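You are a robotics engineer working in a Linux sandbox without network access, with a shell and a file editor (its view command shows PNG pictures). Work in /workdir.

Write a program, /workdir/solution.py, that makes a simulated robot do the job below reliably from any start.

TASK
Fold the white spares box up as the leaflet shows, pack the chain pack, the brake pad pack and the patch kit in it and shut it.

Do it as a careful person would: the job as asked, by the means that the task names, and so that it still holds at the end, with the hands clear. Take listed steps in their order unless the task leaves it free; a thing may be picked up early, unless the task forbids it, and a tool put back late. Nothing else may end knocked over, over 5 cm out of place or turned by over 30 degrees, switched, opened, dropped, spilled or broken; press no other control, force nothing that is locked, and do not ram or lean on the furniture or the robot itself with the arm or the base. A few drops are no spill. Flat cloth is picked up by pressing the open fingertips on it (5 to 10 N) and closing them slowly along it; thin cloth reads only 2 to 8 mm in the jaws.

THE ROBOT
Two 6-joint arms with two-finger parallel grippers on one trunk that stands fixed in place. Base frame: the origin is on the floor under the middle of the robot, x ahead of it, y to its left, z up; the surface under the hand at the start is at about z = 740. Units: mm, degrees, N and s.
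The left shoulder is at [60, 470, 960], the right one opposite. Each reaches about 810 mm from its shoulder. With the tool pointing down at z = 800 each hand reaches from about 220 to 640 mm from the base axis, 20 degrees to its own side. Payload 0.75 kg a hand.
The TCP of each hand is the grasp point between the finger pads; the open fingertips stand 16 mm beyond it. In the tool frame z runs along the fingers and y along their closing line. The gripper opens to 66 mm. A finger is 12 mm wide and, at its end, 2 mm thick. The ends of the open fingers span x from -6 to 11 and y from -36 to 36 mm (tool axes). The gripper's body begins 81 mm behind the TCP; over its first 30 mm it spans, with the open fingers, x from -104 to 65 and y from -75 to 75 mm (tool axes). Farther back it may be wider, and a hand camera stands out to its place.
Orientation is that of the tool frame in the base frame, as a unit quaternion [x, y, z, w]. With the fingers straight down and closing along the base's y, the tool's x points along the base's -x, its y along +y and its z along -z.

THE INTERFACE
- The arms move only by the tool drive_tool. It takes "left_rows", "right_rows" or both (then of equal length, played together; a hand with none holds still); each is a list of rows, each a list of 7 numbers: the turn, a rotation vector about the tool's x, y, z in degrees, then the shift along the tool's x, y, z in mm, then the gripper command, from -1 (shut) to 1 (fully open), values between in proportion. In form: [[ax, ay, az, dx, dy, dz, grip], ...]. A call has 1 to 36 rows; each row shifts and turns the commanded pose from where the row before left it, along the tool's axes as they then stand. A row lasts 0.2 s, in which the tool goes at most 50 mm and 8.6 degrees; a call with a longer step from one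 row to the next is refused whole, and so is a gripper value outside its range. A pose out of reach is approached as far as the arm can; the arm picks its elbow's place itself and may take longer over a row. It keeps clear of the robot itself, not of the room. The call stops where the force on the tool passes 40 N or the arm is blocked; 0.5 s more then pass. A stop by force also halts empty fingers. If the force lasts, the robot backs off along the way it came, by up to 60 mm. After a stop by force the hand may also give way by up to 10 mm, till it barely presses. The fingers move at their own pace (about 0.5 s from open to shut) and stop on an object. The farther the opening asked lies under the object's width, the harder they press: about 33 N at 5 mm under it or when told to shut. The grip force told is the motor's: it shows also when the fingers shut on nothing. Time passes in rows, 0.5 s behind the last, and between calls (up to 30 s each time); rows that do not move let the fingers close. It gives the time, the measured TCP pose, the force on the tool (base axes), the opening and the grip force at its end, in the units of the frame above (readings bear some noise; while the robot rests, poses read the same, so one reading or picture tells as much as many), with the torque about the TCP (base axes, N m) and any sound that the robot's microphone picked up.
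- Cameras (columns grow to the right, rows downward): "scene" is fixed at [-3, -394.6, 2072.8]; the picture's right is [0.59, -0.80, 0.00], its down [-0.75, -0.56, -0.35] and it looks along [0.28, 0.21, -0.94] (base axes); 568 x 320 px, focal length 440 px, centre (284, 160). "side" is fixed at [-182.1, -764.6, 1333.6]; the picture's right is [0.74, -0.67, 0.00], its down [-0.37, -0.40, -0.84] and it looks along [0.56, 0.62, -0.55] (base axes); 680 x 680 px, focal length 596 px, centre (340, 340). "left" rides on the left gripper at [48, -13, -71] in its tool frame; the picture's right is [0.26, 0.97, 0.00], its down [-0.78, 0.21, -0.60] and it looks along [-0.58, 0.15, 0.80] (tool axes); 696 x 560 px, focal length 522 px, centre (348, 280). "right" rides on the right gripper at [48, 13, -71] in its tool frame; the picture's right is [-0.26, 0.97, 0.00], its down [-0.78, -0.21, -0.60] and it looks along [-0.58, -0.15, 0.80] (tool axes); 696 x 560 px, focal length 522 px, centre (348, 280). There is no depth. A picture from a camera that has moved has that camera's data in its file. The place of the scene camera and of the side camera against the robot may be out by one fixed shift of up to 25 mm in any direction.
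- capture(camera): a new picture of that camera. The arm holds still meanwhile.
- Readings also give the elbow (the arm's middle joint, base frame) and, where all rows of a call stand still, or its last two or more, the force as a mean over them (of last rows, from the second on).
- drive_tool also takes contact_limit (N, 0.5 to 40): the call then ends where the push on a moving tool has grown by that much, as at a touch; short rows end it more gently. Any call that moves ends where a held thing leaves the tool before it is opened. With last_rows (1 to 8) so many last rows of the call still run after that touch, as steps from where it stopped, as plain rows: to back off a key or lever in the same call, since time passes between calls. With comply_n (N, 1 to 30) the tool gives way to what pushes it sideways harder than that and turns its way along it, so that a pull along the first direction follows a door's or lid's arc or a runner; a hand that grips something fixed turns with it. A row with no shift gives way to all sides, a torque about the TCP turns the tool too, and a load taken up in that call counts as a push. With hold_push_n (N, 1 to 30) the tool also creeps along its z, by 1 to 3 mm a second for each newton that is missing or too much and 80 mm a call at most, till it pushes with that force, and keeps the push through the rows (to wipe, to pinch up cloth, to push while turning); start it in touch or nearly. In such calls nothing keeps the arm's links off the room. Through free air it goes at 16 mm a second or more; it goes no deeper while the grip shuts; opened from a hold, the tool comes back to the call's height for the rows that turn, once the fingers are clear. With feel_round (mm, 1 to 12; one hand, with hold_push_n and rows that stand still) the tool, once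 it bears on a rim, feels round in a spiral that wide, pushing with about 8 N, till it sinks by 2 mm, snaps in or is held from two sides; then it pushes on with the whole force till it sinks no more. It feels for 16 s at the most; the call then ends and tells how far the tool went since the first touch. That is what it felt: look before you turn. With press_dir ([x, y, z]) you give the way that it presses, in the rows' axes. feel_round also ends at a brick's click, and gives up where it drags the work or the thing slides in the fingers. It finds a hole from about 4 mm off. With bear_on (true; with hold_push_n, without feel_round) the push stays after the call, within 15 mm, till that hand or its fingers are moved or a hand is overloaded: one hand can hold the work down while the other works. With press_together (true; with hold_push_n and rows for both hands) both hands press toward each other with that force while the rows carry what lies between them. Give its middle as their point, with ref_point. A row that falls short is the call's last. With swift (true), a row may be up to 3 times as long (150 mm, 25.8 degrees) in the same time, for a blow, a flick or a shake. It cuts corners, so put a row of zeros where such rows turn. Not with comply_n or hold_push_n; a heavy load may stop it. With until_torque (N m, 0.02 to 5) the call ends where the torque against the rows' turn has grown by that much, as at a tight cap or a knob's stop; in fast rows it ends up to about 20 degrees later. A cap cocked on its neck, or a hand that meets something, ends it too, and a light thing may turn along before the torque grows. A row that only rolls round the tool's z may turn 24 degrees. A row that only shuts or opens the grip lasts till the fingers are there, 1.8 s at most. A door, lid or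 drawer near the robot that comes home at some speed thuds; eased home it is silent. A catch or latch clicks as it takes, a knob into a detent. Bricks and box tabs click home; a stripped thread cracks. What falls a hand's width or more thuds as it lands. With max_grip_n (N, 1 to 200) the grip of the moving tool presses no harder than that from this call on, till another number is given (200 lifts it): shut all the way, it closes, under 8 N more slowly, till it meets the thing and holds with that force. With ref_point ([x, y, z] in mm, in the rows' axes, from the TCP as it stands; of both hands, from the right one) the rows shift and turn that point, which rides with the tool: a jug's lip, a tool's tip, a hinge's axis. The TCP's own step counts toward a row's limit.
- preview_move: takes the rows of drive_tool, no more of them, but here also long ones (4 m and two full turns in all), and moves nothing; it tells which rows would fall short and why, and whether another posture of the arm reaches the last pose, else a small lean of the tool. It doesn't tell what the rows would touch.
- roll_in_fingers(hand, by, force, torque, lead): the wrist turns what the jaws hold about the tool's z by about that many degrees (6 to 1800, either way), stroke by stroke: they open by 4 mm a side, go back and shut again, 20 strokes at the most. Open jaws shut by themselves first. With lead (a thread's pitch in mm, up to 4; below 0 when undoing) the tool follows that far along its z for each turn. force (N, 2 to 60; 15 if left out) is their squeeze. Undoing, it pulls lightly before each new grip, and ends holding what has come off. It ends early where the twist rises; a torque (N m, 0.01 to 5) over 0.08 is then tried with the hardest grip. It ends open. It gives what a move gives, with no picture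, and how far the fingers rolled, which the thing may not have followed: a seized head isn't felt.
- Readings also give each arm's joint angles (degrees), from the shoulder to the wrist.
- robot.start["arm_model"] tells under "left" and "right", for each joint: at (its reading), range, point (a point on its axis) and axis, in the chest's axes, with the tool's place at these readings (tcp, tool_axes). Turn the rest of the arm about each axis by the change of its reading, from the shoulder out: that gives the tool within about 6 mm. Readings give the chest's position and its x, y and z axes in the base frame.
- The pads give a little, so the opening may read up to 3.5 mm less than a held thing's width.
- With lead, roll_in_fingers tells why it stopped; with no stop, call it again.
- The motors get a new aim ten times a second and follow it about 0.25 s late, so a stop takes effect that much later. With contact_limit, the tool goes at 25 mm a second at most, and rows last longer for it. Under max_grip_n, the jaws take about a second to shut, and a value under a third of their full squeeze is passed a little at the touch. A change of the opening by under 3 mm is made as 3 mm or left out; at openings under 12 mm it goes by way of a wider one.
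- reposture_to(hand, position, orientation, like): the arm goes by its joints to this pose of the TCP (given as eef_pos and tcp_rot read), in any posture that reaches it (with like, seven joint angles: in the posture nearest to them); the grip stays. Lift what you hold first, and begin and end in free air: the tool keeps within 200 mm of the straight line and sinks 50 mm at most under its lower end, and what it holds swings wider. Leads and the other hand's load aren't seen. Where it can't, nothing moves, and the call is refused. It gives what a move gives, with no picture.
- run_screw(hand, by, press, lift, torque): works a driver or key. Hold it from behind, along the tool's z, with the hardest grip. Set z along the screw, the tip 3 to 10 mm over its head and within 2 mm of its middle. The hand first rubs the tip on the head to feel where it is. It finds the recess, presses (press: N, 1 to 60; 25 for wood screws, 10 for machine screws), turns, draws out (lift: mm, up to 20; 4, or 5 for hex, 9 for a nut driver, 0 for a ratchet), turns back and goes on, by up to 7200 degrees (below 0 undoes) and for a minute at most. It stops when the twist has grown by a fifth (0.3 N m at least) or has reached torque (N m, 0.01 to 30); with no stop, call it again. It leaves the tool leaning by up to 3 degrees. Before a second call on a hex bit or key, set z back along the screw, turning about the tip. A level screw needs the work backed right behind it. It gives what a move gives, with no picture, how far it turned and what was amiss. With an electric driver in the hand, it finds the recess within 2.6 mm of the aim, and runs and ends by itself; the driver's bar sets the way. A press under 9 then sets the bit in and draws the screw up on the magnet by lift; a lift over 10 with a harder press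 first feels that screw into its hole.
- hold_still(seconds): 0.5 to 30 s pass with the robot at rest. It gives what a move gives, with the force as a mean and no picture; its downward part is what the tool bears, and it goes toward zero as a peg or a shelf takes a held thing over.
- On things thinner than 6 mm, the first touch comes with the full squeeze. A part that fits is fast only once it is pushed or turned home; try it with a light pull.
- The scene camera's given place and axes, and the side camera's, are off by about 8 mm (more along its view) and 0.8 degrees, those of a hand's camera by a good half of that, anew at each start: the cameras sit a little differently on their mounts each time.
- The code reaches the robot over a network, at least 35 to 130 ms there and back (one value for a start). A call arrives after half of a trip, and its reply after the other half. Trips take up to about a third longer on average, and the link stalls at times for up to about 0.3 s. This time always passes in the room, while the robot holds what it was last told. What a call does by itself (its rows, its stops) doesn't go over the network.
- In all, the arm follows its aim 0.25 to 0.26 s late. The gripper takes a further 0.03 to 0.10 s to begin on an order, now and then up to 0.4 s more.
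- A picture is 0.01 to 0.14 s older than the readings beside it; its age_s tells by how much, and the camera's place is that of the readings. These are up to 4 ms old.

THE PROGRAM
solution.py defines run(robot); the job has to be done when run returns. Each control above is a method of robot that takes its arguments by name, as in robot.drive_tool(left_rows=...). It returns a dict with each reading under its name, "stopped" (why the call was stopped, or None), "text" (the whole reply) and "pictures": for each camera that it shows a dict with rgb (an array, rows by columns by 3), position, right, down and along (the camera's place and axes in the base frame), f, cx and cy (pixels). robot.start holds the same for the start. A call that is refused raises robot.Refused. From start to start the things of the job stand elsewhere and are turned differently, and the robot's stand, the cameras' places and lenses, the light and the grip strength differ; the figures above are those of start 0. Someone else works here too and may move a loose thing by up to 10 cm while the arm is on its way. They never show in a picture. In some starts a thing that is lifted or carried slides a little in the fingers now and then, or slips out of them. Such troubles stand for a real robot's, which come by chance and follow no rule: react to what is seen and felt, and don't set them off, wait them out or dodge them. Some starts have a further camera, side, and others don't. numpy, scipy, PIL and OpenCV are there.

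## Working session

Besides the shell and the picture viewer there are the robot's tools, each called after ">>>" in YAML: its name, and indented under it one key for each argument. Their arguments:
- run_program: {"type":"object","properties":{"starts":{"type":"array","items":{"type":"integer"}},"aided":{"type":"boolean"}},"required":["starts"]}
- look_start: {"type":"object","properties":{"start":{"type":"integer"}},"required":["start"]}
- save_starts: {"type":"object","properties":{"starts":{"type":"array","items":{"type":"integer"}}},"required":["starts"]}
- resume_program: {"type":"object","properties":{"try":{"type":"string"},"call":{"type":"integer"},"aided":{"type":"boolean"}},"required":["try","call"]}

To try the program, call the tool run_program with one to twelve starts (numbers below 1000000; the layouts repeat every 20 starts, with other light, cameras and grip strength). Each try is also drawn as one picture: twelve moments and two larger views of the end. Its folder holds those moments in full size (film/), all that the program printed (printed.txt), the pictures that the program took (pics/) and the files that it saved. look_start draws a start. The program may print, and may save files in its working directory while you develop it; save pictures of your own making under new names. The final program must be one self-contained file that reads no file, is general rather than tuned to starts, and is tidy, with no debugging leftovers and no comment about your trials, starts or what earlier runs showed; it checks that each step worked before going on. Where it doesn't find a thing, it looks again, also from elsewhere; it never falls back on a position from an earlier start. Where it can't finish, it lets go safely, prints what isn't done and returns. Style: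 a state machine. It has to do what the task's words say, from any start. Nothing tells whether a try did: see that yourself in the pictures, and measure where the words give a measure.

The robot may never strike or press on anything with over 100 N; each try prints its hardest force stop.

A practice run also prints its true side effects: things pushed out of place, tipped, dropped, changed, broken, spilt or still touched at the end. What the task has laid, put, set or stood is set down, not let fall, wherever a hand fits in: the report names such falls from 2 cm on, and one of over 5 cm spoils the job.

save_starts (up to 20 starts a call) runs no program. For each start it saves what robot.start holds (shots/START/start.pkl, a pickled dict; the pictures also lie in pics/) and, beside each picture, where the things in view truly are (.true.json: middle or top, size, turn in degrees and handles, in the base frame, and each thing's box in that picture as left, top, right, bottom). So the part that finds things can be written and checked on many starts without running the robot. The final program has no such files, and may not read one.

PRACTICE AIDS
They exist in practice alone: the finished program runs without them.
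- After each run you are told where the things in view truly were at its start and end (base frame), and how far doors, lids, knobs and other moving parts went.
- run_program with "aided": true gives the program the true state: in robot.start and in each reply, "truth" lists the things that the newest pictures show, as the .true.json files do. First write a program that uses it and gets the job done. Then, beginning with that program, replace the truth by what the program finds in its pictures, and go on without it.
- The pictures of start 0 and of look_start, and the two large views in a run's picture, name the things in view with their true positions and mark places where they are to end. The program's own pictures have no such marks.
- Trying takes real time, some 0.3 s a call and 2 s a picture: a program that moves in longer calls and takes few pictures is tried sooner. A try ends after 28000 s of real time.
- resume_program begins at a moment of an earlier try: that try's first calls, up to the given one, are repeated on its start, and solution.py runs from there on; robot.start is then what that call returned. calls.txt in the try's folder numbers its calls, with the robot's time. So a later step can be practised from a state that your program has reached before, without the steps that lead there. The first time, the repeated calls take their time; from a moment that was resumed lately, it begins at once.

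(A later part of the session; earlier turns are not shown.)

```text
truly, at the end (base frame, mm): white spares box middle [343.0, -110.0, 741.0], turned 176.0 degrees; chain pack middle [395.0, -116.0, 753.0], turned -94.0 degrees; white spares box inside top [343.0, -112.0, 743.0], turned 176.0 degrees; brake pad pack middle [281.0, -100.0, 752.0], turned -89.0 degrees; patch kit middle [340.0, -101.0, 752.0], turned -93.0 degrees; white spares box back wall middle [337.0, -192.0, 768.0], turned to 87.8 degrees (shut 90.0, open 0.0); white spares box right back ear middle [271.0, -184.0, 768.0], turned to 89.5 degrees (shut 90.0, open 0.0); spares board middle [393.0, 264.0, 744.0], turned -95.0 degrees; white spares box left back ear middle [405.0, -193.0, 768.0], turned to 89.5 degrees (shut 90.0, open 0.0); white spares box lid middle [342.0, -117.0, 791.0], turned to 94.7 degrees (shut 90.0, open 0.0); white spares box wall top middle [348.0, -32.0, 795.0], turned to 88.5 degrees (shut 90.0, open 0.0); white spares box right lid wing middle [251.0, -108.0, 771.0], turned to 91.1 degrees (shut 90.0, open 0.0); white spares box right side middle [246.0, -103.0, 768.0], turned to 89.7 degrees (shut 90.0, open 0.0); white spares box right front ear middle [281.0, -27.0, 768.0], turned to 89.6 degrees (shut 90.0, open 0.0); white spares box left lid wing middle [433.0, -121.0, 771.0], turned to 93.0 degrees (shut 90.0, open 0.0); white spares box front wall middle [348.0, -28.0, 768.0], turned to 89.5 degrees (shut 90.0, open 0.0)
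truly, parts that move: white spares box right front ear turns from 90 (shut) to 0 (open) degrees: -0 at the start, -27.8 to 150 on the way, 89.6 at the end; white spares box right side turns from 90 (shut) to 0 (open) degrees: 0 at the start, 0 to 148.2 on the way, 89.7 at the end; white spares box front wall turns from 90 (shut) to 0 (open) degrees: -0 at the start, -2.1 to 90.5 on the way, 89.5 at the end; white spares box wall top turns from 90 (shut) to 0 (open) degrees: -0 at the start, -0.1 to 129.9 on the way, 88.5 at the end; white spares box inner wall turns from 90 (shut) to 0 (open) degrees: -0 at the start, -0 to 108.4 on the way, 90.8 at the end; white spares box right back ear turns from 90 (shut) to 0 (open) degrees: 0 at the start, -27.9 to 157.9 on the way, 89.5 at the end; white spares box back wall turns from 90 (shut) to 0 (open) degrees: -0 at the start, -0.7 to 90.6 on the way, 87.8 at the end; white spares box left front ear turns from 90 (shut) to 0 (open) degrees: -0 at the start, -28 to 150.9 on the way, 89.6 at the end
The box is folded, packed and shut.

start 266: the program ran to its end; ended at 1362 s after 565 calls; force stops 0; side effects: none; picture: runs/139_start266/film.png
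truly, at the start (base frame, mm): white spares box middle [384.0, -226.0, 741.0], turned 176.0 degrees; chain pack middle [500.0, 50.0, 759.0], turned -97.0 degrees; white spares box inside top [384.0, -228.0, 743.0], turned 176.0 degrees; brake pad pack middle [413.0, 63.0, 758.0], turned -100.0 degrees; patch kit middle [329.0, 75.0, 758.0], turned -104.0 degrees; spares board middle [413.0, 63.0, 744.0], turned -98.0 degrees; white spares box back wall middle [377.0, -334.0, 741.0], turned to -0.0 degrees (shut 90.0, open 0.0); white spares box right back ear middle [254.0, -325.0, 741.0], turned to 0.0 degrees (shut 90.0, open 0.0); white spares box inner wall middle [396.0, -59.0, 741.0], turned to -0.0 degrees (shut 90.0, open 0.0); white spares box left back ear middle [500.0, -342.0, 741.0], turned to 0.0 degrees (shut 90.0, open 0.0); white spares box lid middle [370.0, -437.0, 741.0], turned to 0.0 degrees (shut 90.0, open 0.0); white spares box right side middle [261.0, -218.0, 741.0], turned to 0.0 degrees (shut 90.0, open 0.0); white spares box left side middle [507.0, -234.0, 741.0], turned to 0.0 degrees (shut 90.0, open 0.0); white spares box wall top middle [394.0, -88.0, 741.0], turned to -0.0 degrees (shut 90.0, open 0.0); white spares box right lid wing middle [258.0, -433.0, 741.0], turned to 0.0 degrees (shut 90.0, open 0.0); white spares box front wall middle [392.0, -118.0, 741.0], turned to -0.0 degrees (shut 90.0, open 0.0)
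truly, at the end (base frame, mm): white spares box middle [349.0, -115.0, 741.0], turned 179.0 degrees; chain pack middle [405.0, -115.0, 753.0], turned -92.0 degrees; white spares box inside top [349.0, -117.0, 743.0], turned 179.0 degrees; brake pad pack middle [298.0, -107.0, 752.0], turned -91.0 degrees; patch kit middle [350.0, -107.0, 752.0], turned -91.0 degrees; white spares box back wall middle [347.0, -197.0, 768.0], turned to 87.7 degrees (shut 90.0, open 0.0); white spares box right back ear middle [280.0, -192.0, 768.0], turned to 89.5 degrees (shut 90.0, open 0.0); white spares box left back ear middle [415.0, -195.0, 768.0], turned to 89.5 degrees (shut 90.0, open 0.0); white spares box lid middle [349.0, -122.0, 791.0], turned to 94.5 degrees (shut 90.0, open 0.0); white spares box right lid wing middle [257.0, -117.0, 771.0], turned to 89.9 degrees (shut 90.0, open 0.0); spares board middle [413.0, 63.0, 744.0], turned -98.0 degrees; white spares box right side middle [253.0, -112.0, 768.0], turned to 89.7 degrees (shut 90.0, open 0.0); white spares box wall top middle [351.0, -36.0, 795.0], turned to 85.2 degrees (shut 90.0, open 0.0); white spares box left lid wing middle [441.0, -122.0, 771.0], turned to 89.0 degrees (shut 90.0, open 0.0); white spares box left side middle [446.0, -117.0, 768.0], turned to 89.7 degrees (shut 90.0, open 0.0); white spares box right front ear middle [284.0, -35.0, 768.0], turned to 89.6 degrees (shut 90.0, open 0.0)
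truly, parts that move: white spares box back wall turns from 90 (shut) to 0 (open) degrees: -0 at the start, -1.5 to 90.6 on the way, 87.7 at the end; white spares box right back ear turns from 90 (shut) to 0 (open) degrees: 0 at the start, -24.3 to 157.8 on the way, 89.5 at the end; white spares box inner wall turns from 90 (shut) to 0 (open) degrees: -0 at the start, -0 to 105.2 on the way, 94 at the end; white spares box left back ear turns from 90 (shut) to 0 (open) degrees: 0 at the start, -28.3 to 158.1 on the way, 89.5 at the end; white spares box lid turns from 90 (shut) to 0 (open) degrees: 0 at the start, -0.3 to 94.5 on the way, 94.5 at the end; white spares box right side turns from 90 (shut) to 0 (open) degrees: 0 at the start, 0 to 146.5 on the way, 89.7 at the end; white spares box left side turns from 90 (shut) to 0 (open) degrees: 0 at the start, 0 to 148.3 on the way, 89.7 at the end; white spares box wall top turns from 90 (shut) to 0 (open) degrees: -0 at the start, -0.1 to 129.2 on the way, 85.2 at the end
The box is folded, packed and shut.

start 267: the program ran to its end; ended at 1376 s after 586 calls; force stops 0; side effects: none; picture: runs/139_start267/film.png
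truly, at the start (base frame, mm): white spares box middle [358.0, -241.0, 741.0], turned -179.0 degrees; chain pack middle [481.0, 70.0, 759.0], turned -110.0 degrees; white spares box inside top [358.0, -243.0, 743.0], turned -179.0 degrees; brake pad pack middle [400.0, 103.0, 758.0], turned -114.0 degrees; patch kit middle [321.0, 134.0, 758.0], turned -117.0 degrees; white spares box back wall middle [359.0, -350.0, 741.0], turned to -0.0 degrees (shut 90.0, open 0.0); white spares box right side middle [235.0, -243.0, 741.0], turned to 0.0 degrees (shut 90.0, open 0.0); white spares box right back ear middle [236.0, -351.0, 741.0], turned to 0.0 degrees (shut 90.0, open 0.0); white spares box left side middle [481.0, -239.0, 741.0], turned to 0.0 degrees (shut 90.0, open 0.0); white spares box front wall middle [356.0, -133.0, 741.0], turned to -0.0 degrees (shut 90.0, open 0.0); white spares box left back ear middle [482.0, -347.0, 741.0], turned to 0.0 degrees (shut 90.0, open 0.0); white spares box lid middle [361.0, -453.0, 741.0], turned to 0.0 degrees (shut 90.0, open 0.0); white spares box wall top middle [356.0, -103.0, 741.0], turned to -0.0 degrees (shut 90.0, open 0.0); spares board middle [400.0, 103.0, 744.0], turned -112.0 degrees; white spares box right front ear middle [233.0, -136.0, 741.0], turned to -0.0 degrees (shut 90.0, open 0.0); white spares box inner wall middle [355.0, -74.0, 741.0], turned to -0.0 degrees (shut 90.0, open 0.0)
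truly, at the end (base frame, mm): white spares box middle [342.0, -114.0, 741.0], turned 176.0 degrees; chain pack middle [399.0, -119.0, 753.0], turned -94.0 degrees; brake pad pack middle [289.0, -101.0, 752.0], turned -93.0 degrees; patch kit middle [344.0, -106.0, 752.0], turned -93.0 degrees; white spares box back wall middle [336.0, -196.0, 768.0], turned to 87.7 degrees (shut 90.0, open 0.0); white spares box right back ear middle [269.0, -188.0, 768.0], turned to 90.0 degrees (shut 90.0, open 0.0); white spares box left back ear middle [404.0, -196.0, 768.0], turned to 90.0 degrees (shut 90.0, open 0.0); white spares box lid middle [341.0, -121.0, 793.0], turned to 93.4 degrees (shut 90.0, open 0.0); spares board middle [400.0, 103.0, 744.0], turned -112.0 degrees; white spares box right lid wing middle [250.0, -112.0, 772.0], turned to 91.4 degrees (shut 90.0, open 0.0); white spares box wall top middle [347.0, -36.0, 795.0], turned to 87.8 degrees (shut 90.0, open 0.0); white spares box right side middle [245.0, -108.0, 768.0], turned to 89.7 degrees (shut 90.0, open 0.0); white spares box left lid wing middle [433.0, -124.0, 772.0], turned to 92.1 degrees (shut 90.0, open 0.0); white spares box right front ear middle [280.0, -31.0, 768.0], turned to 89.6 degrees (shut 90.0, open 0.0); white spares box front wall middle [347.0, -32.0, 768.0], turned to 89.5 degrees (shut 90.0, open 0.0); white spares box left side middle [438.0, -120.0, 768.0], turned to 89.6 degrees (shut 90.0, open 0.0)
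truly, parts that move: white spares box back wall turns from 90 (shut) to 0 (open) degrees: -0 at the start, -0.7 to 90.6 on the way, 87.7 at the end; white spares box right side turns from 90 (shut) to 0 (open) degrees: 0 at the start, 0 to 145.6 on the way, 89.7 at the end; white spares box right back ear turns from 90 (shut) to 0 (open) degrees: 0 at the start, -21.8 to 157.8 on the way, 90 at the end; white spares box left side turns from 90 (shut) to 0 (open) degrees: 0 at the start, 0 to 147.7 on the way, 89.6 at the end; white spares box front wall turns from 90 (shut) to 0 (open) degrees: -0 at the start, -1.9 to 90.5 on the way, 89.5 at the end; white spares box left back ear turns from 90 (shut) to 0 (open) degrees: 0 at the start, -27.8 to 158.2 on the way, 90 at the end; white spares box lid turns from 90 (shut) to 0 (open) degrees: 0 at the start, -0.3 to 93.5 on the way, 93.4 at the end; white spares box wall top turns from 90 (shut) to 0 (open) degrees: -0 at the start, -0.1 to 135.3 on the way, 87.8 at the end
The box is folded, packed and shut.

start 268: the program ran to its end; ended at 1437 s after 605 calls; force stops 0; side effects: none; picture: runs/139_start268/film.png
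truly, at the start (base frame, mm): white spares box middle [397.0, -220.0, 741.0], turned 176.0 degrees; chain pack middle [465.0, 97.0, 759.0], turned -95.0 degrees; white spares box inside top [397.0, -221.0, 743.0], turned 176.0 degrees; brake pad pack middle [377.0, 106.0, 758.0], turned -98.0 degrees; patch kit middle [293.0, 116.0, 758.0], turned -102.0 degrees; white spares box front wall middle [404.0, -111.0, 741.0], turned to -0.0 degrees (shut 90.0, open 0.0); white spares box right side middle [274.0, -212.0, 741.0], turned to 0.0 degrees (shut 90.0, open 0.0); white spares box wall top middle [406.0, -82.0, 741.0], turned to -0.0 degrees (shut 90.0, open 0.0); white spares box right front ear middle [281.0, -105.0, 741.0], turned to -0.0 degrees (shut 90.0, open 0.0); white spares box back wall middle [390.0, -328.0, 741.0], turned to -0.0 degrees (shut 90.0, open 0.0); white spares box inner wall middle [408.0, -52.0, 741.0], turned to -0.0 degrees (shut 90.0, open 0.0); white spares box left side middle [520.0, -227.0, 741.0], turned to 0.0 degrees (shut 90.0, open 0.0); white spares box right back ear middle [268.0, -319.0, 741.0], turned to 0.0 degrees (shut 90.0, open 0.0); white spares box left front ear middle [527.0, -120.0, 741.0], turned to -0.0 degrees (shut 90.0, open 0.0); white spares box left back ear middle [513.0, -335.0, 741.0], turned to 0.0 degrees (shut 90.0, open 0.0); white spares box lid middle [384.0, -430.0, 741.0], turned to 0.0 degrees (shut 90.0, open 0.0)
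truly, at the end (base frame, mm): white spares box middle [357.0, -123.0, 741.0], turned 178.0 degrees; chain pack middle [415.0, -126.0, 753.0], turned -92.0 degrees; brake pad pack middle [305.0, -113.0, 752.0], turned -90.0 degrees; patch kit middle [360.0, -116.0, 752.0], turned -92.0 degrees; white spares box back wall middle [354.0, -205.0, 768.0], turned to 87.8 degrees (shut 90.0, open 0.0); white spares box right back ear middle [287.0, -198.0, 768.0], turned to 89.8 degrees (shut 90.0, open 0.0); white spares box left back ear middle [421.0, -203.0, 768.0], turned to 89.5 degrees (shut 90.0, open 0.0); spares board middle [377.0, 106.0, 744.0], turned -96.0 degrees; white spares box lid middle [356.0, -130.0, 791.0], turned to 94.6 degrees (shut 90.0, open 0.0); white spares box right lid wing middle [267.0, -124.0, 771.0], turned to 97.9 degrees (shut 90.0, open 0.0); white spares box right side middle [260.0, -119.0, 768.0], turned to 89.7 degrees (shut 90.0, open 0.0); white spares box wall top middle [360.0, -44.0, 795.0], turned to 82.8 degrees (shut 90.0, open 0.0); white spares box left lid wing middle [447.0, -130.0, 771.0], turned to 94.3 degrees (shut 90.0, open 0.0); white spares box left side middle [453.0, -126.0, 768.0], turned to 90.0 degrees (shut 90.0, open 0.0); white spares box right front ear middle [292.0, -42.0, 768.0], turned to 89.6 degrees (shut 90.0, open 0.0); white spares box front wall middle [360.0, -41.0, 768.0], turned to 89.5 degrees (shut 90.0, open 0.0)
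truly, parts that move: white spares box front wall turns from 90 (shut) to 0 (open) degrees: -0 at the start, -1.8 to 90.6 on the way, 89.5 at the end; white spares box right side turns from 90 (shut) to 0 (open) degrees: 0 at the start, 0 to 145.1 on the way, 89.7 at the end; white spares box wall top turns from 90 (shut) to 0 (open) degrees: -0 at the start, -0.1 to 134.3 on the way, 82.8 at the end; white spares box right front ear turns from 90 (shut) to 0 (open) degrees: -0 at the start, -20.2 to 149.6 on the way, 89.6 at the end; white spares box back wall turns from 90 (shut) to 0 (open) degrees: -0 at the start, -0.7 to 90.5 on the way, 87.8 at the end; white spares box inner wall turns from 90 (shut) to 0 (open) degrees: -0 at the start, -0 to 107 on the way, 96.4 at the end; white spares box left side turns from 90 (shut) to 0 (open) degrees: 0 at the start, 0 to 151.4 on the way, 90 at the end; white spares box right back ear turns from 90 (shut) to 0 (open) degrees: 0 at the start, -20.5 to 157.5 on the way, 89.8 at the end
The box is folded, packed and shut.

start 269: the program ran to its end; ended at 1380 s after 569 calls; force stops 0; side effects: none; picture: runs/139_start269/film.png
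truly, at the start (base frame, mm): white spares box middle [361.0, -261.0, 741.0], turned -177.0 degrees; chain pack middle [453.0, 100.0, 759.0], turned -79.0 degrees; white spares box inside top [362.0, -263.0, 743.0], turned -177.0 degrees; brake pad pack middle [366.0, 85.0, 758.0], turned -82.0 degrees; patch kit middle [282.0, 71.0, 758.0], turned -85.0 degrees; spares board middle [366.0, 85.0, 744.0], turned -80.0 degrees; white spares box left side middle [484.0, -254.0, 741.0], turned to 0.0 degrees (shut 90.0, open 0.0); white spares box back wall middle [368.0, -369.0, 741.0], turned to -0.0 degrees (shut 90.0, open 0.0); white spares box left back ear middle [491.0, -361.0, 741.0], turned to 0.0 degrees (shut 90.0, open 0.0); white spares box inner wall middle [352.0, -94.0, 741.0], turned to -0.0 degrees (shut 90.0, open 0.0); white spares box front wall middle [355.0, -153.0, 741.0], turned to -0.0 degrees (shut 90.0, open 0.0); white spares box left front ear middle [478.0, -146.0, 741.0], turned to -0.0 degrees (shut 90.0, open 0.0); white spares box wall top middle [353.0, -123.0, 741.0], turned to -0.0 degrees (shut 90.0, open 0.0); white spares box right side middle [239.0, -268.0, 741.0], turned to 0.0 degrees (shut 90.0, open 0.0); white spares box lid middle [374.0, -472.0, 741.0], turned to 0.0 degrees (shut 90.0, open 0.0); white spares box left lid wing middle [486.0, -468.0, 741.0], turned to 0.0 degrees (shut 90.0, open 0.0)
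truly, at the end (base frame, mm): white spares box middle [350.0, -121.0, 741.0], turned 176.0 degrees; chain pack middle [404.0, -123.0, 753.0], turned -94.0 degrees; white spares box inside top [350.0, -122.0, 743.0], turned 176.0 degrees; brake pad pack middle [298.0, -108.0, 752.0], turned -94.0 degrees; patch kit middle [351.0, -112.0, 752.0], turned -93.0 degrees; white spares box back wall middle [344.0, -203.0, 768.0], turned to 87.8 degrees (shut 90.0, open 0.0); white spares box right back ear middle [277.0, -194.0, 768.0], turned to 89.8 degrees (shut 90.0, open 0.0); white spares box left back ear middle [411.0, -204.0, 768.0], turned to 89.5 degrees (shut 90.0, open 0.0); white spares box lid middle [350.0, -128.0, 791.0], turned to 94.6 degrees (shut 90.0, open 0.0); spares board middle [366.0, 85.0, 744.0], turned -80.0 degrees; white spares box right lid wing middle [258.0, -119.0, 771.0], turned to 91.3 degrees (shut 90.0, open 0.0); white spares box right side middle [254.0, -114.0, 768.0], turned to 89.7 degrees (shut 90.0, open 0.0); white spares box wall top middle [356.0, -42.0, 795.0], turned to 84.4 degrees (shut 90.0, open 0.0); white spares box left lid wing middle [440.0, -132.0, 771.0], turned to 93.5 degrees (shut 90.0, open 0.0); white spares box left side middle [446.0, -128.0, 768.0], turned to 90.0 degrees (shut 90.0, open 0.0); white spares box right front ear middle [289.0, -38.0, 768.0], turned to 89.6 degrees (shut 90.0, open 0.0)
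truly, parts that move: white spares box left side turns from 90 (shut) to 0 (open) degrees: 0 at the start, 0 to 154.5 on the way, 90 at the end; white spares box back wall turns from 90 (shut) to 0 (open) degrees: -0 at the start, -0.7 to 90.6 on the way, 87.8 at the end; white spares box left back ear turns from 90 (shut) to 0 (open) degrees: 0 at the start, -51.3 to 159.5 on the way, 89.5 at the end; white spares box inner wall turns from 90 (shut) to 0 (open) degrees: -0 at the start, -0 to 107.2 on the way, 94.8 at the end; white spares box front wall turns from 90 (shut) to 0 (open) degrees: -0 at the start, -1.6 to 90.5 on the way, 89.5 at the end; white spares box left front ear turns from 90 (shut) to 0 (open) degrees: -0 at the start, -51 to 151.6 on the way, 89.6 at the end; white spares box wall top turns from 90 (shut) to 0 (open) degrees: -0 at the start, -0.1 to 131.8 on the way, 84.4 at the end; white spares box right side turns from 90 (shut) to 0 (open) degrees: 0 at the start, 0 to 145.1 on the way, 89.7 at the end
The box is folded, packed and shut.
```

```bash
cd /workdir
python3 - <<'P'
from PIL import Image, ImageDraw
import glob
W=Image.new('RGB',(5*320,2*520))
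for i,s in enumerate(range(260,270)):
    d=f'/workdir/runs/139_start{s}'
    l=sorted(glob.glob(d+'/pics/*left*.png'))[-1]; r=sorted(glob.glob(d+'/pics/*right*.png'))[-1]
    for k,p in enumerate((l,r)):
        im=Image.open(p).convert('RGB').resize((320,258))
        ImageDraw.Draw(im).text((4,4),f'{s} '+p.split('/')[-1],fill=(255,255,0))
        W.paste(im,((i%5)*320,(i//5)*520+k*260))
W.save('/workdir/tmp/ends139.png')
P
for s in 261 265; do echo $s; grep -n -i "stop\|force" runs/139_start$s/calls.txt | head; head -3 runs/139_start$s/calls.txt; done; ls runs/139_start265
```

```text
261
1 0.8 s reposture_to
2 1.7 s reposture_to
3 1.8 s capture
265
1 0.8 s reposture_to
2 1.6 s reposture_to
3 1.8 s capture
calls.txt
film
film.png
pics
printed.txt
solution.py
```

View /workdir/tmp/ends139.png

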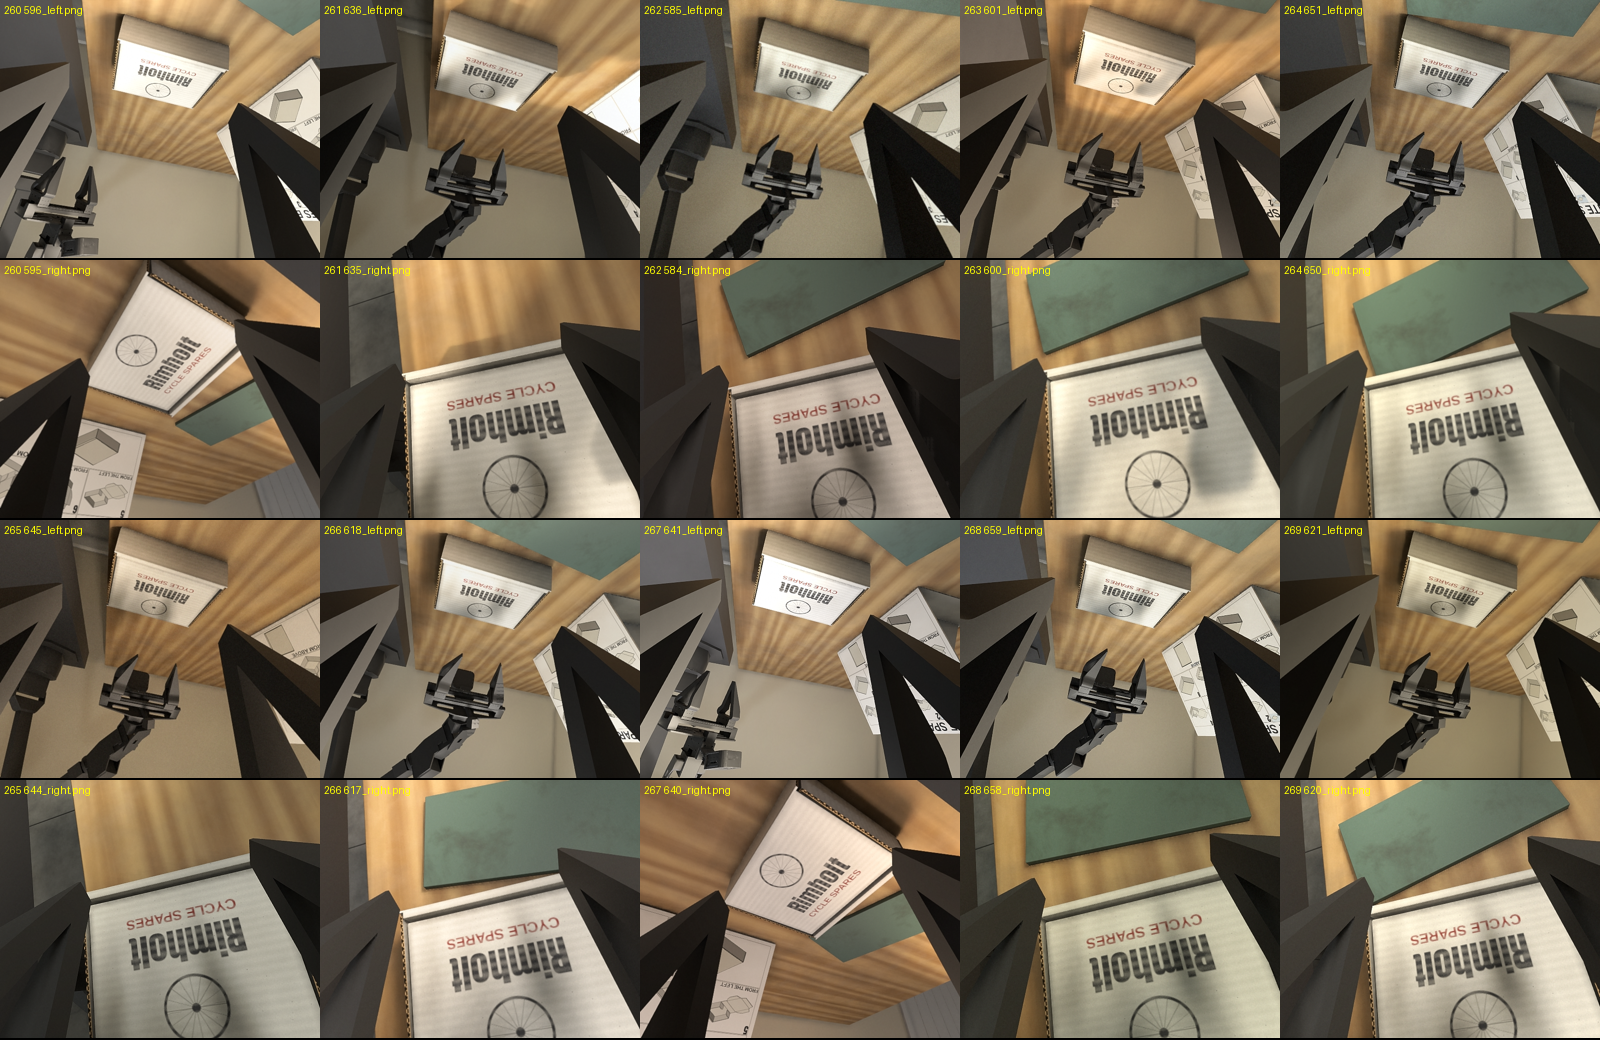

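>>> run_program:
  starts: [270,271,272,273,274,275,276,277,278,279]

```text
start 270: the program ran to its end; ended at 1389 s after 621 calls; force stops 0; side effects: none; picture: runs/140_start270/film.png
truly, at the start (base frame, mm): white spares box middle [368.0, -241.0, 741.0], turned -161.0 degrees; chain pack middle [449.0, 78.0, 759.0], turned -106.0 degrees; white spares box inside top [368.0, -242.0, 743.0], turned -161.0 degrees; brake pad pack middle [365.0, 105.0, 758.0], turned -109.0 degrees; patch kit middle [284.0, 130.0, 758.0], turned -113.0 degrees; white spares box back wall middle [402.0, -343.0, 741.0], turned to -0.0 degrees (shut 90.0, open 0.0); white spares box front wall middle [333.0, -138.0, 741.0], turned to -0.0 degrees (shut 90.0, open 0.0); white spares box left side middle [484.0, -201.0, 741.0], turned to 0.0 degrees (shut 90.0, open 0.0); white spares box right side middle [251.0, -280.0, 741.0], turned to 0.0 degrees (shut 90.0, open 0.0); white spares box wall top middle [323.0, -110.0, 741.0], turned to -0.0 degrees (shut 90.0, open 0.0); spares board middle [365.0, 105.0, 744.0], turned -107.0 degrees; white spares box left back ear middle [519.0, -303.0, 741.0], turned to 0.0 degrees (shut 90.0, open 0.0); white spares box left front ear middle [450.0, -100.0, 741.0], turned to -0.0 degrees (shut 90.0, open 0.0); white spares box right back ear middle [286.0, -382.0, 741.0], turned to 0.0 degrees (shut 90.0, open 0.0); white spares box inner wall middle [314.0, -82.0, 741.0], turned to -0.0 degrees (shut 90.0, open 0.0); white spares box right front ear middle [217.0, -178.0, 741.0], turned to -0.0 degrees (shut 90.0, open 0.0)
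truly, at the end (base frame, mm): white spares box middle [346.0, -117.0, 741.0], turned 176.0 degrees; chain pack middle [403.0, -120.0, 753.0], turned -95.0 degrees; white spares box inside top [346.0, -118.0, 743.0], turned 176.0 degrees; brake pad pack middle [294.0, -105.0, 752.0], turned -92.0 degrees; patch kit middle [349.0, -110.0, 752.0], turned -93.0 degrees; white spares box back wall middle [341.0, -199.0, 768.0], turned to 87.9 degrees (shut 90.0, open 0.0); white spares box right back ear middle [274.0, -191.0, 768.0], turned to 89.5 degrees (shut 90.0, open 0.0); white spares box left back ear middle [409.0, -199.0, 768.0], turned to 89.6 degrees (shut 90.0, open 0.0); spares board middle [365.0, 105.0, 744.0], turned -107.0 degrees; white spares box lid middle [346.0, -123.0, 791.0], turned to 94.5 degrees (shut 90.0, open 0.0); white spares box right lid wing middle [255.0, -115.0, 771.0], turned to 92.7 degrees (shut 90.0, open 0.0); white spares box right side middle [250.0, -110.0, 768.0], turned to 89.7 degrees (shut 90.0, open 0.0); white spares box wall top middle [351.0, -38.0, 795.0], turned to 84.9 degrees (shut 90.0, open 0.0); white spares box left lid wing middle [437.0, -127.0, 771.0], turned to 93.5 degrees (shut 90.0, open 0.0); white spares box right front ear middle [284.0, -34.0, 768.0], turned to 89.6 degrees (shut 90.0, open 0.0); white spares box left side middle [443.0, -123.0, 768.0], turned to 89.7 degrees (shut 90.0, open 0.0)
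truly, parts that move: white spares box back wall turns from 90 (shut) to 0 (open) degrees: -0 at the start, -0.7 to 90.6 on the way, 87.9 at the end; white spares box front wall turns from 90 (shut) to 0 (open) degrees: -0 at the start, -1.2 to 90.5 on the way, 89.5 at the end; white spares box left side turns from 90 (shut) to 0 (open) degrees: 0 at the start, 0 to 149.9 on the way, 89.7 at the end; white spares box right side turns from 90 (shut) to 0 (open) degrees: 0 at the start, 0 to 145.5 on the way, 89.7 at the end; white spares box wall top turns from 90 (shut) to 0 (open) degrees: -0 at the start, -0 to 131.3 on the way, 84.9 at the end; white spares box left back ear turns from 90 (shut) to 0 (open) degrees: 0 at the start, -34.9 to 158.1 on the way, 89.6 at the end; white spares box left front ear turns from 90 (shut) to 0 (open) degrees: -0 at the start, -34.5 to 151 on the way, 89.6 at the end; white spares box right back ear turns from 90 (shut) to 0 (open) degrees: 0 at the start, -21.5 to 157.8 on the way, 89.5 at the end
The box is folded, packed and shut.

start 271: the program ran to its end; ended at 1299 s after 540 calls; force stops 1, the hardest at 40 N; side effects: none; picture: runs/140_start271/film.png
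truly, at the start (base frame, mm): white spares box middle [398.0, -257.0, 741.0], turned -180.0 degrees; chain pack middle [472.0, 95.0, 759.0], turned -88.0 degrees; white spares box inside top [398.0, -259.0, 743.0], turned -180.0 degrees; brake pad pack middle [384.0, 95.0, 758.0], turned -92.0 degrees; patch kit middle [299.0, 95.0, 758.0], turned -95.0 degrees; white spares box back wall middle [399.0, -366.0, 741.0], turned to -0.0 degrees (shut 90.0, open 0.0); spares board middle [384.0, 95.0, 744.0], turned -90.0 degrees; white spares box right side middle [275.0, -258.0, 741.0], turned to 0.0 degrees (shut 90.0, open 0.0); white spares box right back ear middle [276.0, -366.0, 741.0], turned to 0.0 degrees (shut 90.0, open 0.0); white spares box front wall middle [398.0, -149.0, 741.0], turned to -0.0 degrees (shut 90.0, open 0.0); white spares box left side middle [521.0, -257.0, 741.0], turned to 0.0 degrees (shut 90.0, open 0.0); white spares box right front ear middle [275.0, -151.0, 741.0], turned to -0.0 degrees (shut 90.0, open 0.0); white spares box lid middle [399.0, -469.0, 741.0], turned to 0.0 degrees (shut 90.0, open 0.0); white spares box left back ear middle [522.0, -364.0, 741.0], turned to 0.0 degrees (shut 90.0, open 0.0); white spares box right lid wing middle [287.0, -473.0, 741.0], turned to 0.0 degrees (shut 90.0, open 0.0); white spares box wall top middle [397.0, -119.0, 741.0], turned to -0.0 degrees (shut 90.0, open 0.0)
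truly, at the end (base frame, mm): white spares box middle [345.0, -128.0, 741.0], turned 177.0 degrees; chain pack middle [398.0, -132.0, 753.0], turned -94.0 degrees; brake pad pack middle [288.0, -119.0, 752.0], turned -91.0 degrees; patch kit middle [342.0, -121.0, 752.0], turned -93.0 degrees; white spares box back wall middle [341.0, -210.0, 768.0], turned to 87.8 degrees (shut 90.0, open 0.0); white spares box right back ear middle [274.0, -203.0, 768.0], turned to 89.7 degrees (shut 90.0, open 0.0); white spares box left back ear middle [408.0, -210.0, 768.0], turned to 89.5 degrees (shut 90.0, open 0.0); white spares box lid middle [345.0, -135.0, 791.0], turned to 94.5 degrees (shut 90.0, open 0.0); spares board middle [384.0, 95.0, 744.0], turned -90.0 degrees; white spares box right lid wing middle [254.0, -128.0, 771.0], turned to 93.3 degrees (shut 90.0, open 0.0); white spares box right side middle [249.0, -123.0, 768.0], turned to 89.7 degrees (shut 90.0, open 0.0); white spares box wall top middle [349.0, -50.0, 795.0], turned to 86.3 degrees (shut 90.0, open 0.0); white spares box left lid wing middle [436.0, -137.0, 771.0], turned to 92.0 degrees (shut 90.0, open 0.0); white spares box left side middle [441.0, -133.0, 768.0], turned to 90.5 degrees (shut 90.0, open 0.0); white spares box front wall middle [350.0, -46.0, 768.0], turned to 89.5 degrees (shut 90.0, open 0.0); white spares box inner wall middle [349.0, -53.0, 769.0], turned to 92.9 degrees (shut 90.0, open 0.0)
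truly, parts that move: white spares box back wall turns from 90 (shut) to 0 (open) degrees: -0 at the start, -1.1 to 90.6 on the way, 87.8 at the end; white spares box right side turns from 90 (shut) to 0 (open) degrees: 0 at the start, 0 to 146 on the way, 89.7 at the end; white spares box right back ear turns from 90 (shut) to 0 (open) degrees: 0 at the start, -22.8 to 157.1 on the way, 89.7 at the end; white spares box front wall turns from 90 (shut) to 0 (open) degrees: -0 at the start, -1.3 to 90.5 on the way, 89.5 at the end; white spares box left side turns from 90 (shut) to 0 (open) degrees: 0 at the start, 0 to 150.7 on the way, 90.5 at the end; white spares box right front ear turns from 90 (shut) to 0 (open) degrees: -0 at the start, -22.6 to 149.7 on the way, 89.6 at the end; white spares box lid turns from 90 (shut) to 0 (open) degrees: 0 at the start, -0.4 to 94.5 on the way, 94.5 at the end; white spares box left back ear turns from 90 (shut) to 0 (open) degrees: 0 at the start, -38.1 to 157.7 on the way, 89.5 at the end
Trying again to fold the lid's wings: stopped in row 11 (right hand): the force on the tool passed its limit at 40 N (the readings are from after the stop); the commanded pose is now the measured one
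The box is folded, packed and shut.

start 272: the program ran to its end; ended at 1382 s after 599 calls; force stops 2, the hardest at 41 N; side effects: none; picture: runs/140_start272/film.png
truly, at the start (base frame, mm): white spares box middle [422.0, -221.0, 741.0], turned 177.0 degrees; chain pack middle [494.0, 67.0, 759.0], turned -102.0 degrees; white spares box inside top [422.0, -222.0, 743.0], turned 177.0 degrees; brake pad pack middle [408.0, 87.0, 758.0], turned -105.0 degrees; patch kit middle [326.0, 106.0, 758.0], turned -109.0 degrees; spares board middle [408.0, 87.0, 744.0], turned -103.0 degrees; white spares box inner wall middle [431.0, -53.0, 741.0], turned to -0.0 degrees (shut 90.0, open 0.0); white spares box right side middle [299.0, -214.0, 741.0], turned to 0.0 degrees (shut 90.0, open 0.0); white spares box right front ear middle [305.0, -106.0, 741.0], turned to -0.0 degrees (shut 90.0, open 0.0); white spares box wall top middle [429.0, -83.0, 741.0], turned to -0.0 degrees (shut 90.0, open 0.0); white spares box front wall middle [428.0, -113.0, 741.0], turned to -0.0 degrees (shut 90.0, open 0.0); white spares box right back ear middle [293.0, -321.0, 741.0], turned to 0.0 degrees (shut 90.0, open 0.0); white spares box back wall middle [416.0, -329.0, 741.0], turned to -0.0 degrees (shut 90.0, open 0.0); white spares box left front ear middle [551.0, -120.0, 741.0], turned to -0.0 degrees (shut 90.0, open 0.0); white spares box left side middle [545.0, -227.0, 741.0], turned to 0.0 degrees (shut 90.0, open 0.0); white spares box right lid wing middle [298.0, -429.0, 741.0], turned to 0.0 degrees (shut 90.0, open 0.0)
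truly, at the end (base frame, mm): white spares box middle [336.0, -107.0, 741.0], turned 177.0 degrees; chain pack middle [391.0, -117.0, 753.0], turned -93.0 degrees; white spares box inside top [336.0, -109.0, 743.0], turned 177.0 degrees; brake pad pack middle [281.0, -99.0, 752.0], turned -92.0 degrees; patch kit middle [335.0, -100.0, 752.0], turned -93.0 degrees; white spares box back wall middle [331.0, -189.0, 768.0], turned to 87.8 degrees (shut 90.0, open 0.0); white spares box right back ear middle [264.0, -182.0, 768.0], turned to 89.7 degrees (shut 90.0, open 0.0); white spares box left back ear middle [399.0, -189.0, 768.0], turned to 89.5 degrees (shut 90.0, open 0.0); white spares box lid middle [335.0, -114.0, 791.0], turned to 94.7 degrees (shut 90.0, open 0.0); spares board middle [408.0, 87.0, 744.0], turned -103.0 degrees; white spares box wall top middle [340.0, -29.0, 795.0], turned to 85.3 degrees (shut 90.0, open 0.0); white spares box right lid wing middle [244.0, -107.0, 771.0], turned to 91.0 degrees (shut 90.0, open 0.0); white spares box right side middle [239.0, -102.0, 768.0], turned to 89.7 degrees (shut 90.0, open 0.0); white spares box right front ear middle [273.0, -25.0, 768.0], turned to 89.6 degrees (shut 90.0, open 0.0); white spares box left lid wing middle [426.0, -116.0, 771.0], turned to 94.7 degrees (shut 90.0, open 0.0); white spares box front wall middle [340.0, -25.0, 768.0], turned to 89.5 degrees (shut 90.0, open 0.0)
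truly, parts that move: white spares box inner wall turns from 90 (shut) to 0 (open) degrees: -0 at the start, -0 to 107.3 on the way, 93.9 at the end; white spares box right side turns from 90 (shut) to 0 (open) degrees: 0 at the start, 0 to 144.9 on the way, 89.7 at the end; white spares box right front ear turns from 90 (shut) to 0 (open) degrees: -0 at the start, -19.9 to 149.7 on the way, 89.6 at the end; white spares box wall top turns from 90 (shut) to 0 (open) degrees: -0 at the start, -0.1 to 136.7 on the way, 85.3 at the end; white spares box front wall turns from 90 (shut) to 0 (open) degrees: -0 at the start, -1.8 to 90.5 on the way, 89.5 at the end; white spares box right back ear turns from 90 (shut) to 0 (open) degrees: 0 at the start, -20.1 to 158.2 on the way, 89.7 at the end; white spares box back wall turns from 90 (shut) to 0 (open) degrees: -0 at the start, -0.4 to 90.6 on the way, 87.8 at the end; white spares box left front ear turns from 90 (shut) to 0 (open) degrees: -0 at the start, -28.7 to 151.3 on the way, 89.6 at the end
Trying again to fold the lid's wings: stopped in row 11 (right hand): the force on the tool passed its limit at 41 N (the readings are from after the stop); the commanded pose is now the measured one
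The box is folded, packed and shut.

start 273: the program ran to its end; ended at 1373 s after 595 calls; force stops 0; side effects: none; picture: runs/140_start273/film.png
truly, at the start (base frame, mm): white spares box middle [375.0, -244.0, 741.0], turned -173.0 degrees; chain pack middle [452.0, 153.0, 759.0], turned -69.0 degrees; white spares box inside top [375.0, -246.0, 743.0], turned -173.0 degrees; brake pad pack middle [370.0, 123.0, 758.0], turned -72.0 degrees; patch kit middle [290.0, 95.0, 758.0], turned -76.0 degrees; white spares box back wall middle [387.0, -352.0, 741.0], turned to -0.0 degrees (shut 90.0, open 0.0); white spares box left side middle [497.0, -230.0, 741.0], turned to 0.0 degrees (shut 90.0, open 0.0); white spares box front wall middle [362.0, -137.0, 741.0], turned to -0.0 degrees (shut 90.0, open 0.0); white spares box right side middle [252.0, -258.0, 741.0], turned to 0.0 degrees (shut 90.0, open 0.0); white spares box left back ear middle [509.0, -337.0, 741.0], turned to 0.0 degrees (shut 90.0, open 0.0); white spares box wall top middle [359.0, -107.0, 741.0], turned to -0.0 degrees (shut 90.0, open 0.0); white spares box right back ear middle [264.0, -365.0, 741.0], turned to 0.0 degrees (shut 90.0, open 0.0); white spares box left front ear middle [485.0, -123.0, 741.0], turned to -0.0 degrees (shut 90.0, open 0.0); white spares box right front ear middle [240.0, -151.0, 741.0], turned to -0.0 degrees (shut 90.0, open 0.0); white spares box inner wall middle [356.0, -78.0, 741.0], turned to -0.0 degrees (shut 90.0, open 0.0); spares board middle [370.0, 123.0, 744.0], turned -70.0 degrees
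truly, at the end (base frame, mm): white spares box middle [345.0, -107.0, 741.0], turned 176.0 degrees; chain pack middle [395.0, -112.0, 753.0], turned -95.0 degrees; white spares box inside top [345.0, -109.0, 743.0], turned 176.0 degrees; brake pad pack middle [289.0, -95.0, 752.0], turned -93.0 degrees; patch kit middle [342.0, -100.0, 752.0], turned -94.0 degrees; white spares box back wall middle [340.0, -189.0, 768.0], turned to 88.5 degrees (shut 90.0, open 0.0); white spares box right back ear middle [273.0, -180.0, 768.0], turned to 90.7 degrees (shut 90.0, open 0.0); spares board middle [370.0, 123.0, 744.0], turned -70.0 degrees; white spares box left back ear middle [407.0, -189.0, 768.0], turned to 89.5 degrees (shut 90.0, open 0.0); white spares box lid middle [345.0, -113.0, 791.0], turned to 93.9 degrees (shut 90.0, open 0.0); white spares box wall top middle [350.0, -28.0, 795.0], turned to 85.3 degrees (shut 90.0, open 0.0); white spares box right lid wing middle [254.0, -105.0, 771.0], turned to 92.0 degrees (shut 90.0, open 0.0); white spares box right side middle [249.0, -101.0, 768.0], turned to 89.7 degrees (shut 90.0, open 0.0); white spares box right front ear middle [283.0, -24.0, 768.0], turned to 89.6 degrees (shut 90.0, open 0.0); white spares box left lid wing middle [436.0, -117.0, 771.0], turned to 90.9 degrees (shut 90.0, open 0.0); white spares box front wall middle [350.0, -25.0, 768.0], turned to 89.5 degrees (shut 90.0, open 0.0)
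truly, parts that move: white spares box back wall turns from 90 (shut) to 0 (open) degrees: -0 at the start, -0.6 to 90.6 on the way, 88.5 at the end; white spares box left side turns from 90 (shut) to 0 (open) degrees: 0 at the start, 0 to 148.4 on the way, 89.6 at the end; white spares box front wall turns from 90 (shut) to 0 (open) degrees: -0 at the start, -2 to 90.5 on the way, 89.5 at the end; white spares box right side turns from 90 (shut) to 0 (open) degrees: 0 at the start, 0 to 145.5 on the way, 89.7 at the end; white spares box left back ear turns from 90 (shut) to 0 (open) degrees: 0 at the start, -28.7 to 156.7 on the way, 89.5 at the end; white spares box wall top turns from 90 (shut) to 0 (open) degrees: -0 at the start, -0.1 to 137.5 on the way, 85.3 at the end; white spares box right back ear turns from 90 (shut) to 0 (open) degrees: 0 at the start, -21.6 to 158 on the way, 90.7 at the end; white spares box left front ear turns from 90 (shut) to 0 (open) degrees: -0 at the start, -28.3 to 150.9 on the way, 89.6 at the end
Trying again to pack the three spares: the patch kit is not squarely between the fingers
The box is folded, packed and shut.

start 274: the program ran to its end; ended at 1421 s after 611 calls; force stops 0; side effects: none; picture: runs/140_start274/film.png
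truly, at the start (base frame, mm): white spares box middle [401.0, -214.0, 741.0], turned 179.0 degrees; chain pack middle [487.0, 89.0, 759.0], turned -79.0 degrees; white spares box inside top [401.0, -216.0, 743.0], turned 179.0 degrees; brake pad pack middle [401.0, 74.0, 758.0], turned -82.0 degrees; patch kit middle [317.0, 59.0, 758.0], turned -86.0 degrees; white spares box right side middle [278.0, -211.0, 741.0], turned to 0.0 degrees (shut 90.0, open 0.0); white spares box right front ear middle [280.0, -104.0, 741.0], turned to -0.0 degrees (shut 90.0, open 0.0); white spares box front wall middle [403.0, -106.0, 741.0], turned to -0.0 degrees (shut 90.0, open 0.0); spares board middle [401.0, 74.0, 744.0], turned -80.0 degrees; white spares box wall top middle [404.0, -76.0, 741.0], turned to -0.0 degrees (shut 90.0, open 0.0); white spares box inner wall middle [405.0, -47.0, 741.0], turned to -0.0 degrees (shut 90.0, open 0.0); white spares box right back ear middle [275.0, -319.0, 741.0], turned to 0.0 degrees (shut 90.0, open 0.0); white spares box back wall middle [398.0, -322.0, 741.0], turned to -0.0 degrees (shut 90.0, open 0.0); white spares box left side middle [524.0, -217.0, 741.0], turned to 0.0 degrees (shut 90.0, open 0.0); white spares box left front ear middle [526.0, -110.0, 741.0], turned to -0.0 degrees (shut 90.0, open 0.0); white spares box right lid wing middle [283.0, -426.0, 741.0], turned to 0.0 degrees (shut 90.0, open 0.0)
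truly, at the end (base frame, mm): white spares box middle [350.0, -106.0, 741.0], turned 177.0 degrees; chain pack middle [399.0, -111.0, 753.0], turned -93.0 degrees; white spares box inside top [350.0, -107.0, 743.0], turned 177.0 degrees; brake pad pack middle [290.0, -94.0, 752.0], turned -91.0 degrees; patch kit middle [345.0, -98.0, 752.0], turned -92.0 degrees; white spares box back wall middle [347.0, -188.0, 768.0], turned to 87.8 degrees (shut 90.0, open 0.0); white spares box right back ear middle [280.0, -181.0, 768.0], turned to 89.7 degrees (shut 90.0, open 0.0); white spares box left back ear middle [414.0, -187.0, 768.0], turned to 89.5 degrees (shut 90.0, open 0.0); white spares box lid middle [350.0, -113.0, 791.0], turned to 94.7 degrees (shut 90.0, open 0.0); spares board middle [401.0, 74.0, 744.0], turned -80.0 degrees; white spares box wall top middle [354.0, -27.0, 795.0], turned to 88.2 degrees (shut 90.0, open 0.0); white spares box right lid wing middle [259.0, -106.0, 771.0], turned to 93.3 degrees (shut 90.0, open 0.0); white spares box right side middle [254.0, -101.0, 768.0], turned to 89.7 degrees (shut 90.0, open 0.0); white spares box right front ear middle [287.0, -24.0, 768.0], turned to 89.6 degrees (shut 90.0, open 0.0); white spares box front wall middle [354.0, -24.0, 768.0], turned to 89.5 degrees (shut 90.0, open 0.0); white spares box left lid wing middle [441.0, -114.0, 771.0], turned to 91.9 degrees (shut 90.0, open 0.0)
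truly, parts that move: white spares box right side turns from 90 (shut) to 0 (open) degrees: 0 at the start, 0 to 145.2 on the way, 89.7 at the end; white spares box right front ear turns from 90 (shut) to 0 (open) degrees: -0 at the start, -20.6 to 149.4 on the way, 89.6 at the end; white spares box front wall turns from 90 (shut) to 0 (open) degrees: -0 at the start, -1.4 to 90.5 on the way, 89.5 at the end; white spares box wall top turns from 90 (shut) to 0 (open) degrees: -0 at the start, -0.1 to 135.1 on the way, 88.2 at the end; white spares box inner wall turns from 90 (shut) to 0 (open) degrees: -0 at the start, -0 to 108.2 on the way, 91.1 at the end; white spares box right back ear turns from 90 (shut) to 0 (open) degrees: 0 at the start, -20.8 to 157.9 on the way, 89.7 at the end; white spares box back wall turns from 90 (shut) to 0 (open) degrees: -0 at the start, -0.9 to 90.5 on the way, 87.8 at the end; white spares box left side turns from 90 (shut) to 0 (open) degrees: 0 at the start, 0 to 150.4 on the way, 90.1 at the end
The box is folded, packed and shut.

start 275: the program ran to its end; ended at 1399 s after 591 calls; force stops 0; side effects: none; picture: runs/140_start275/film.png
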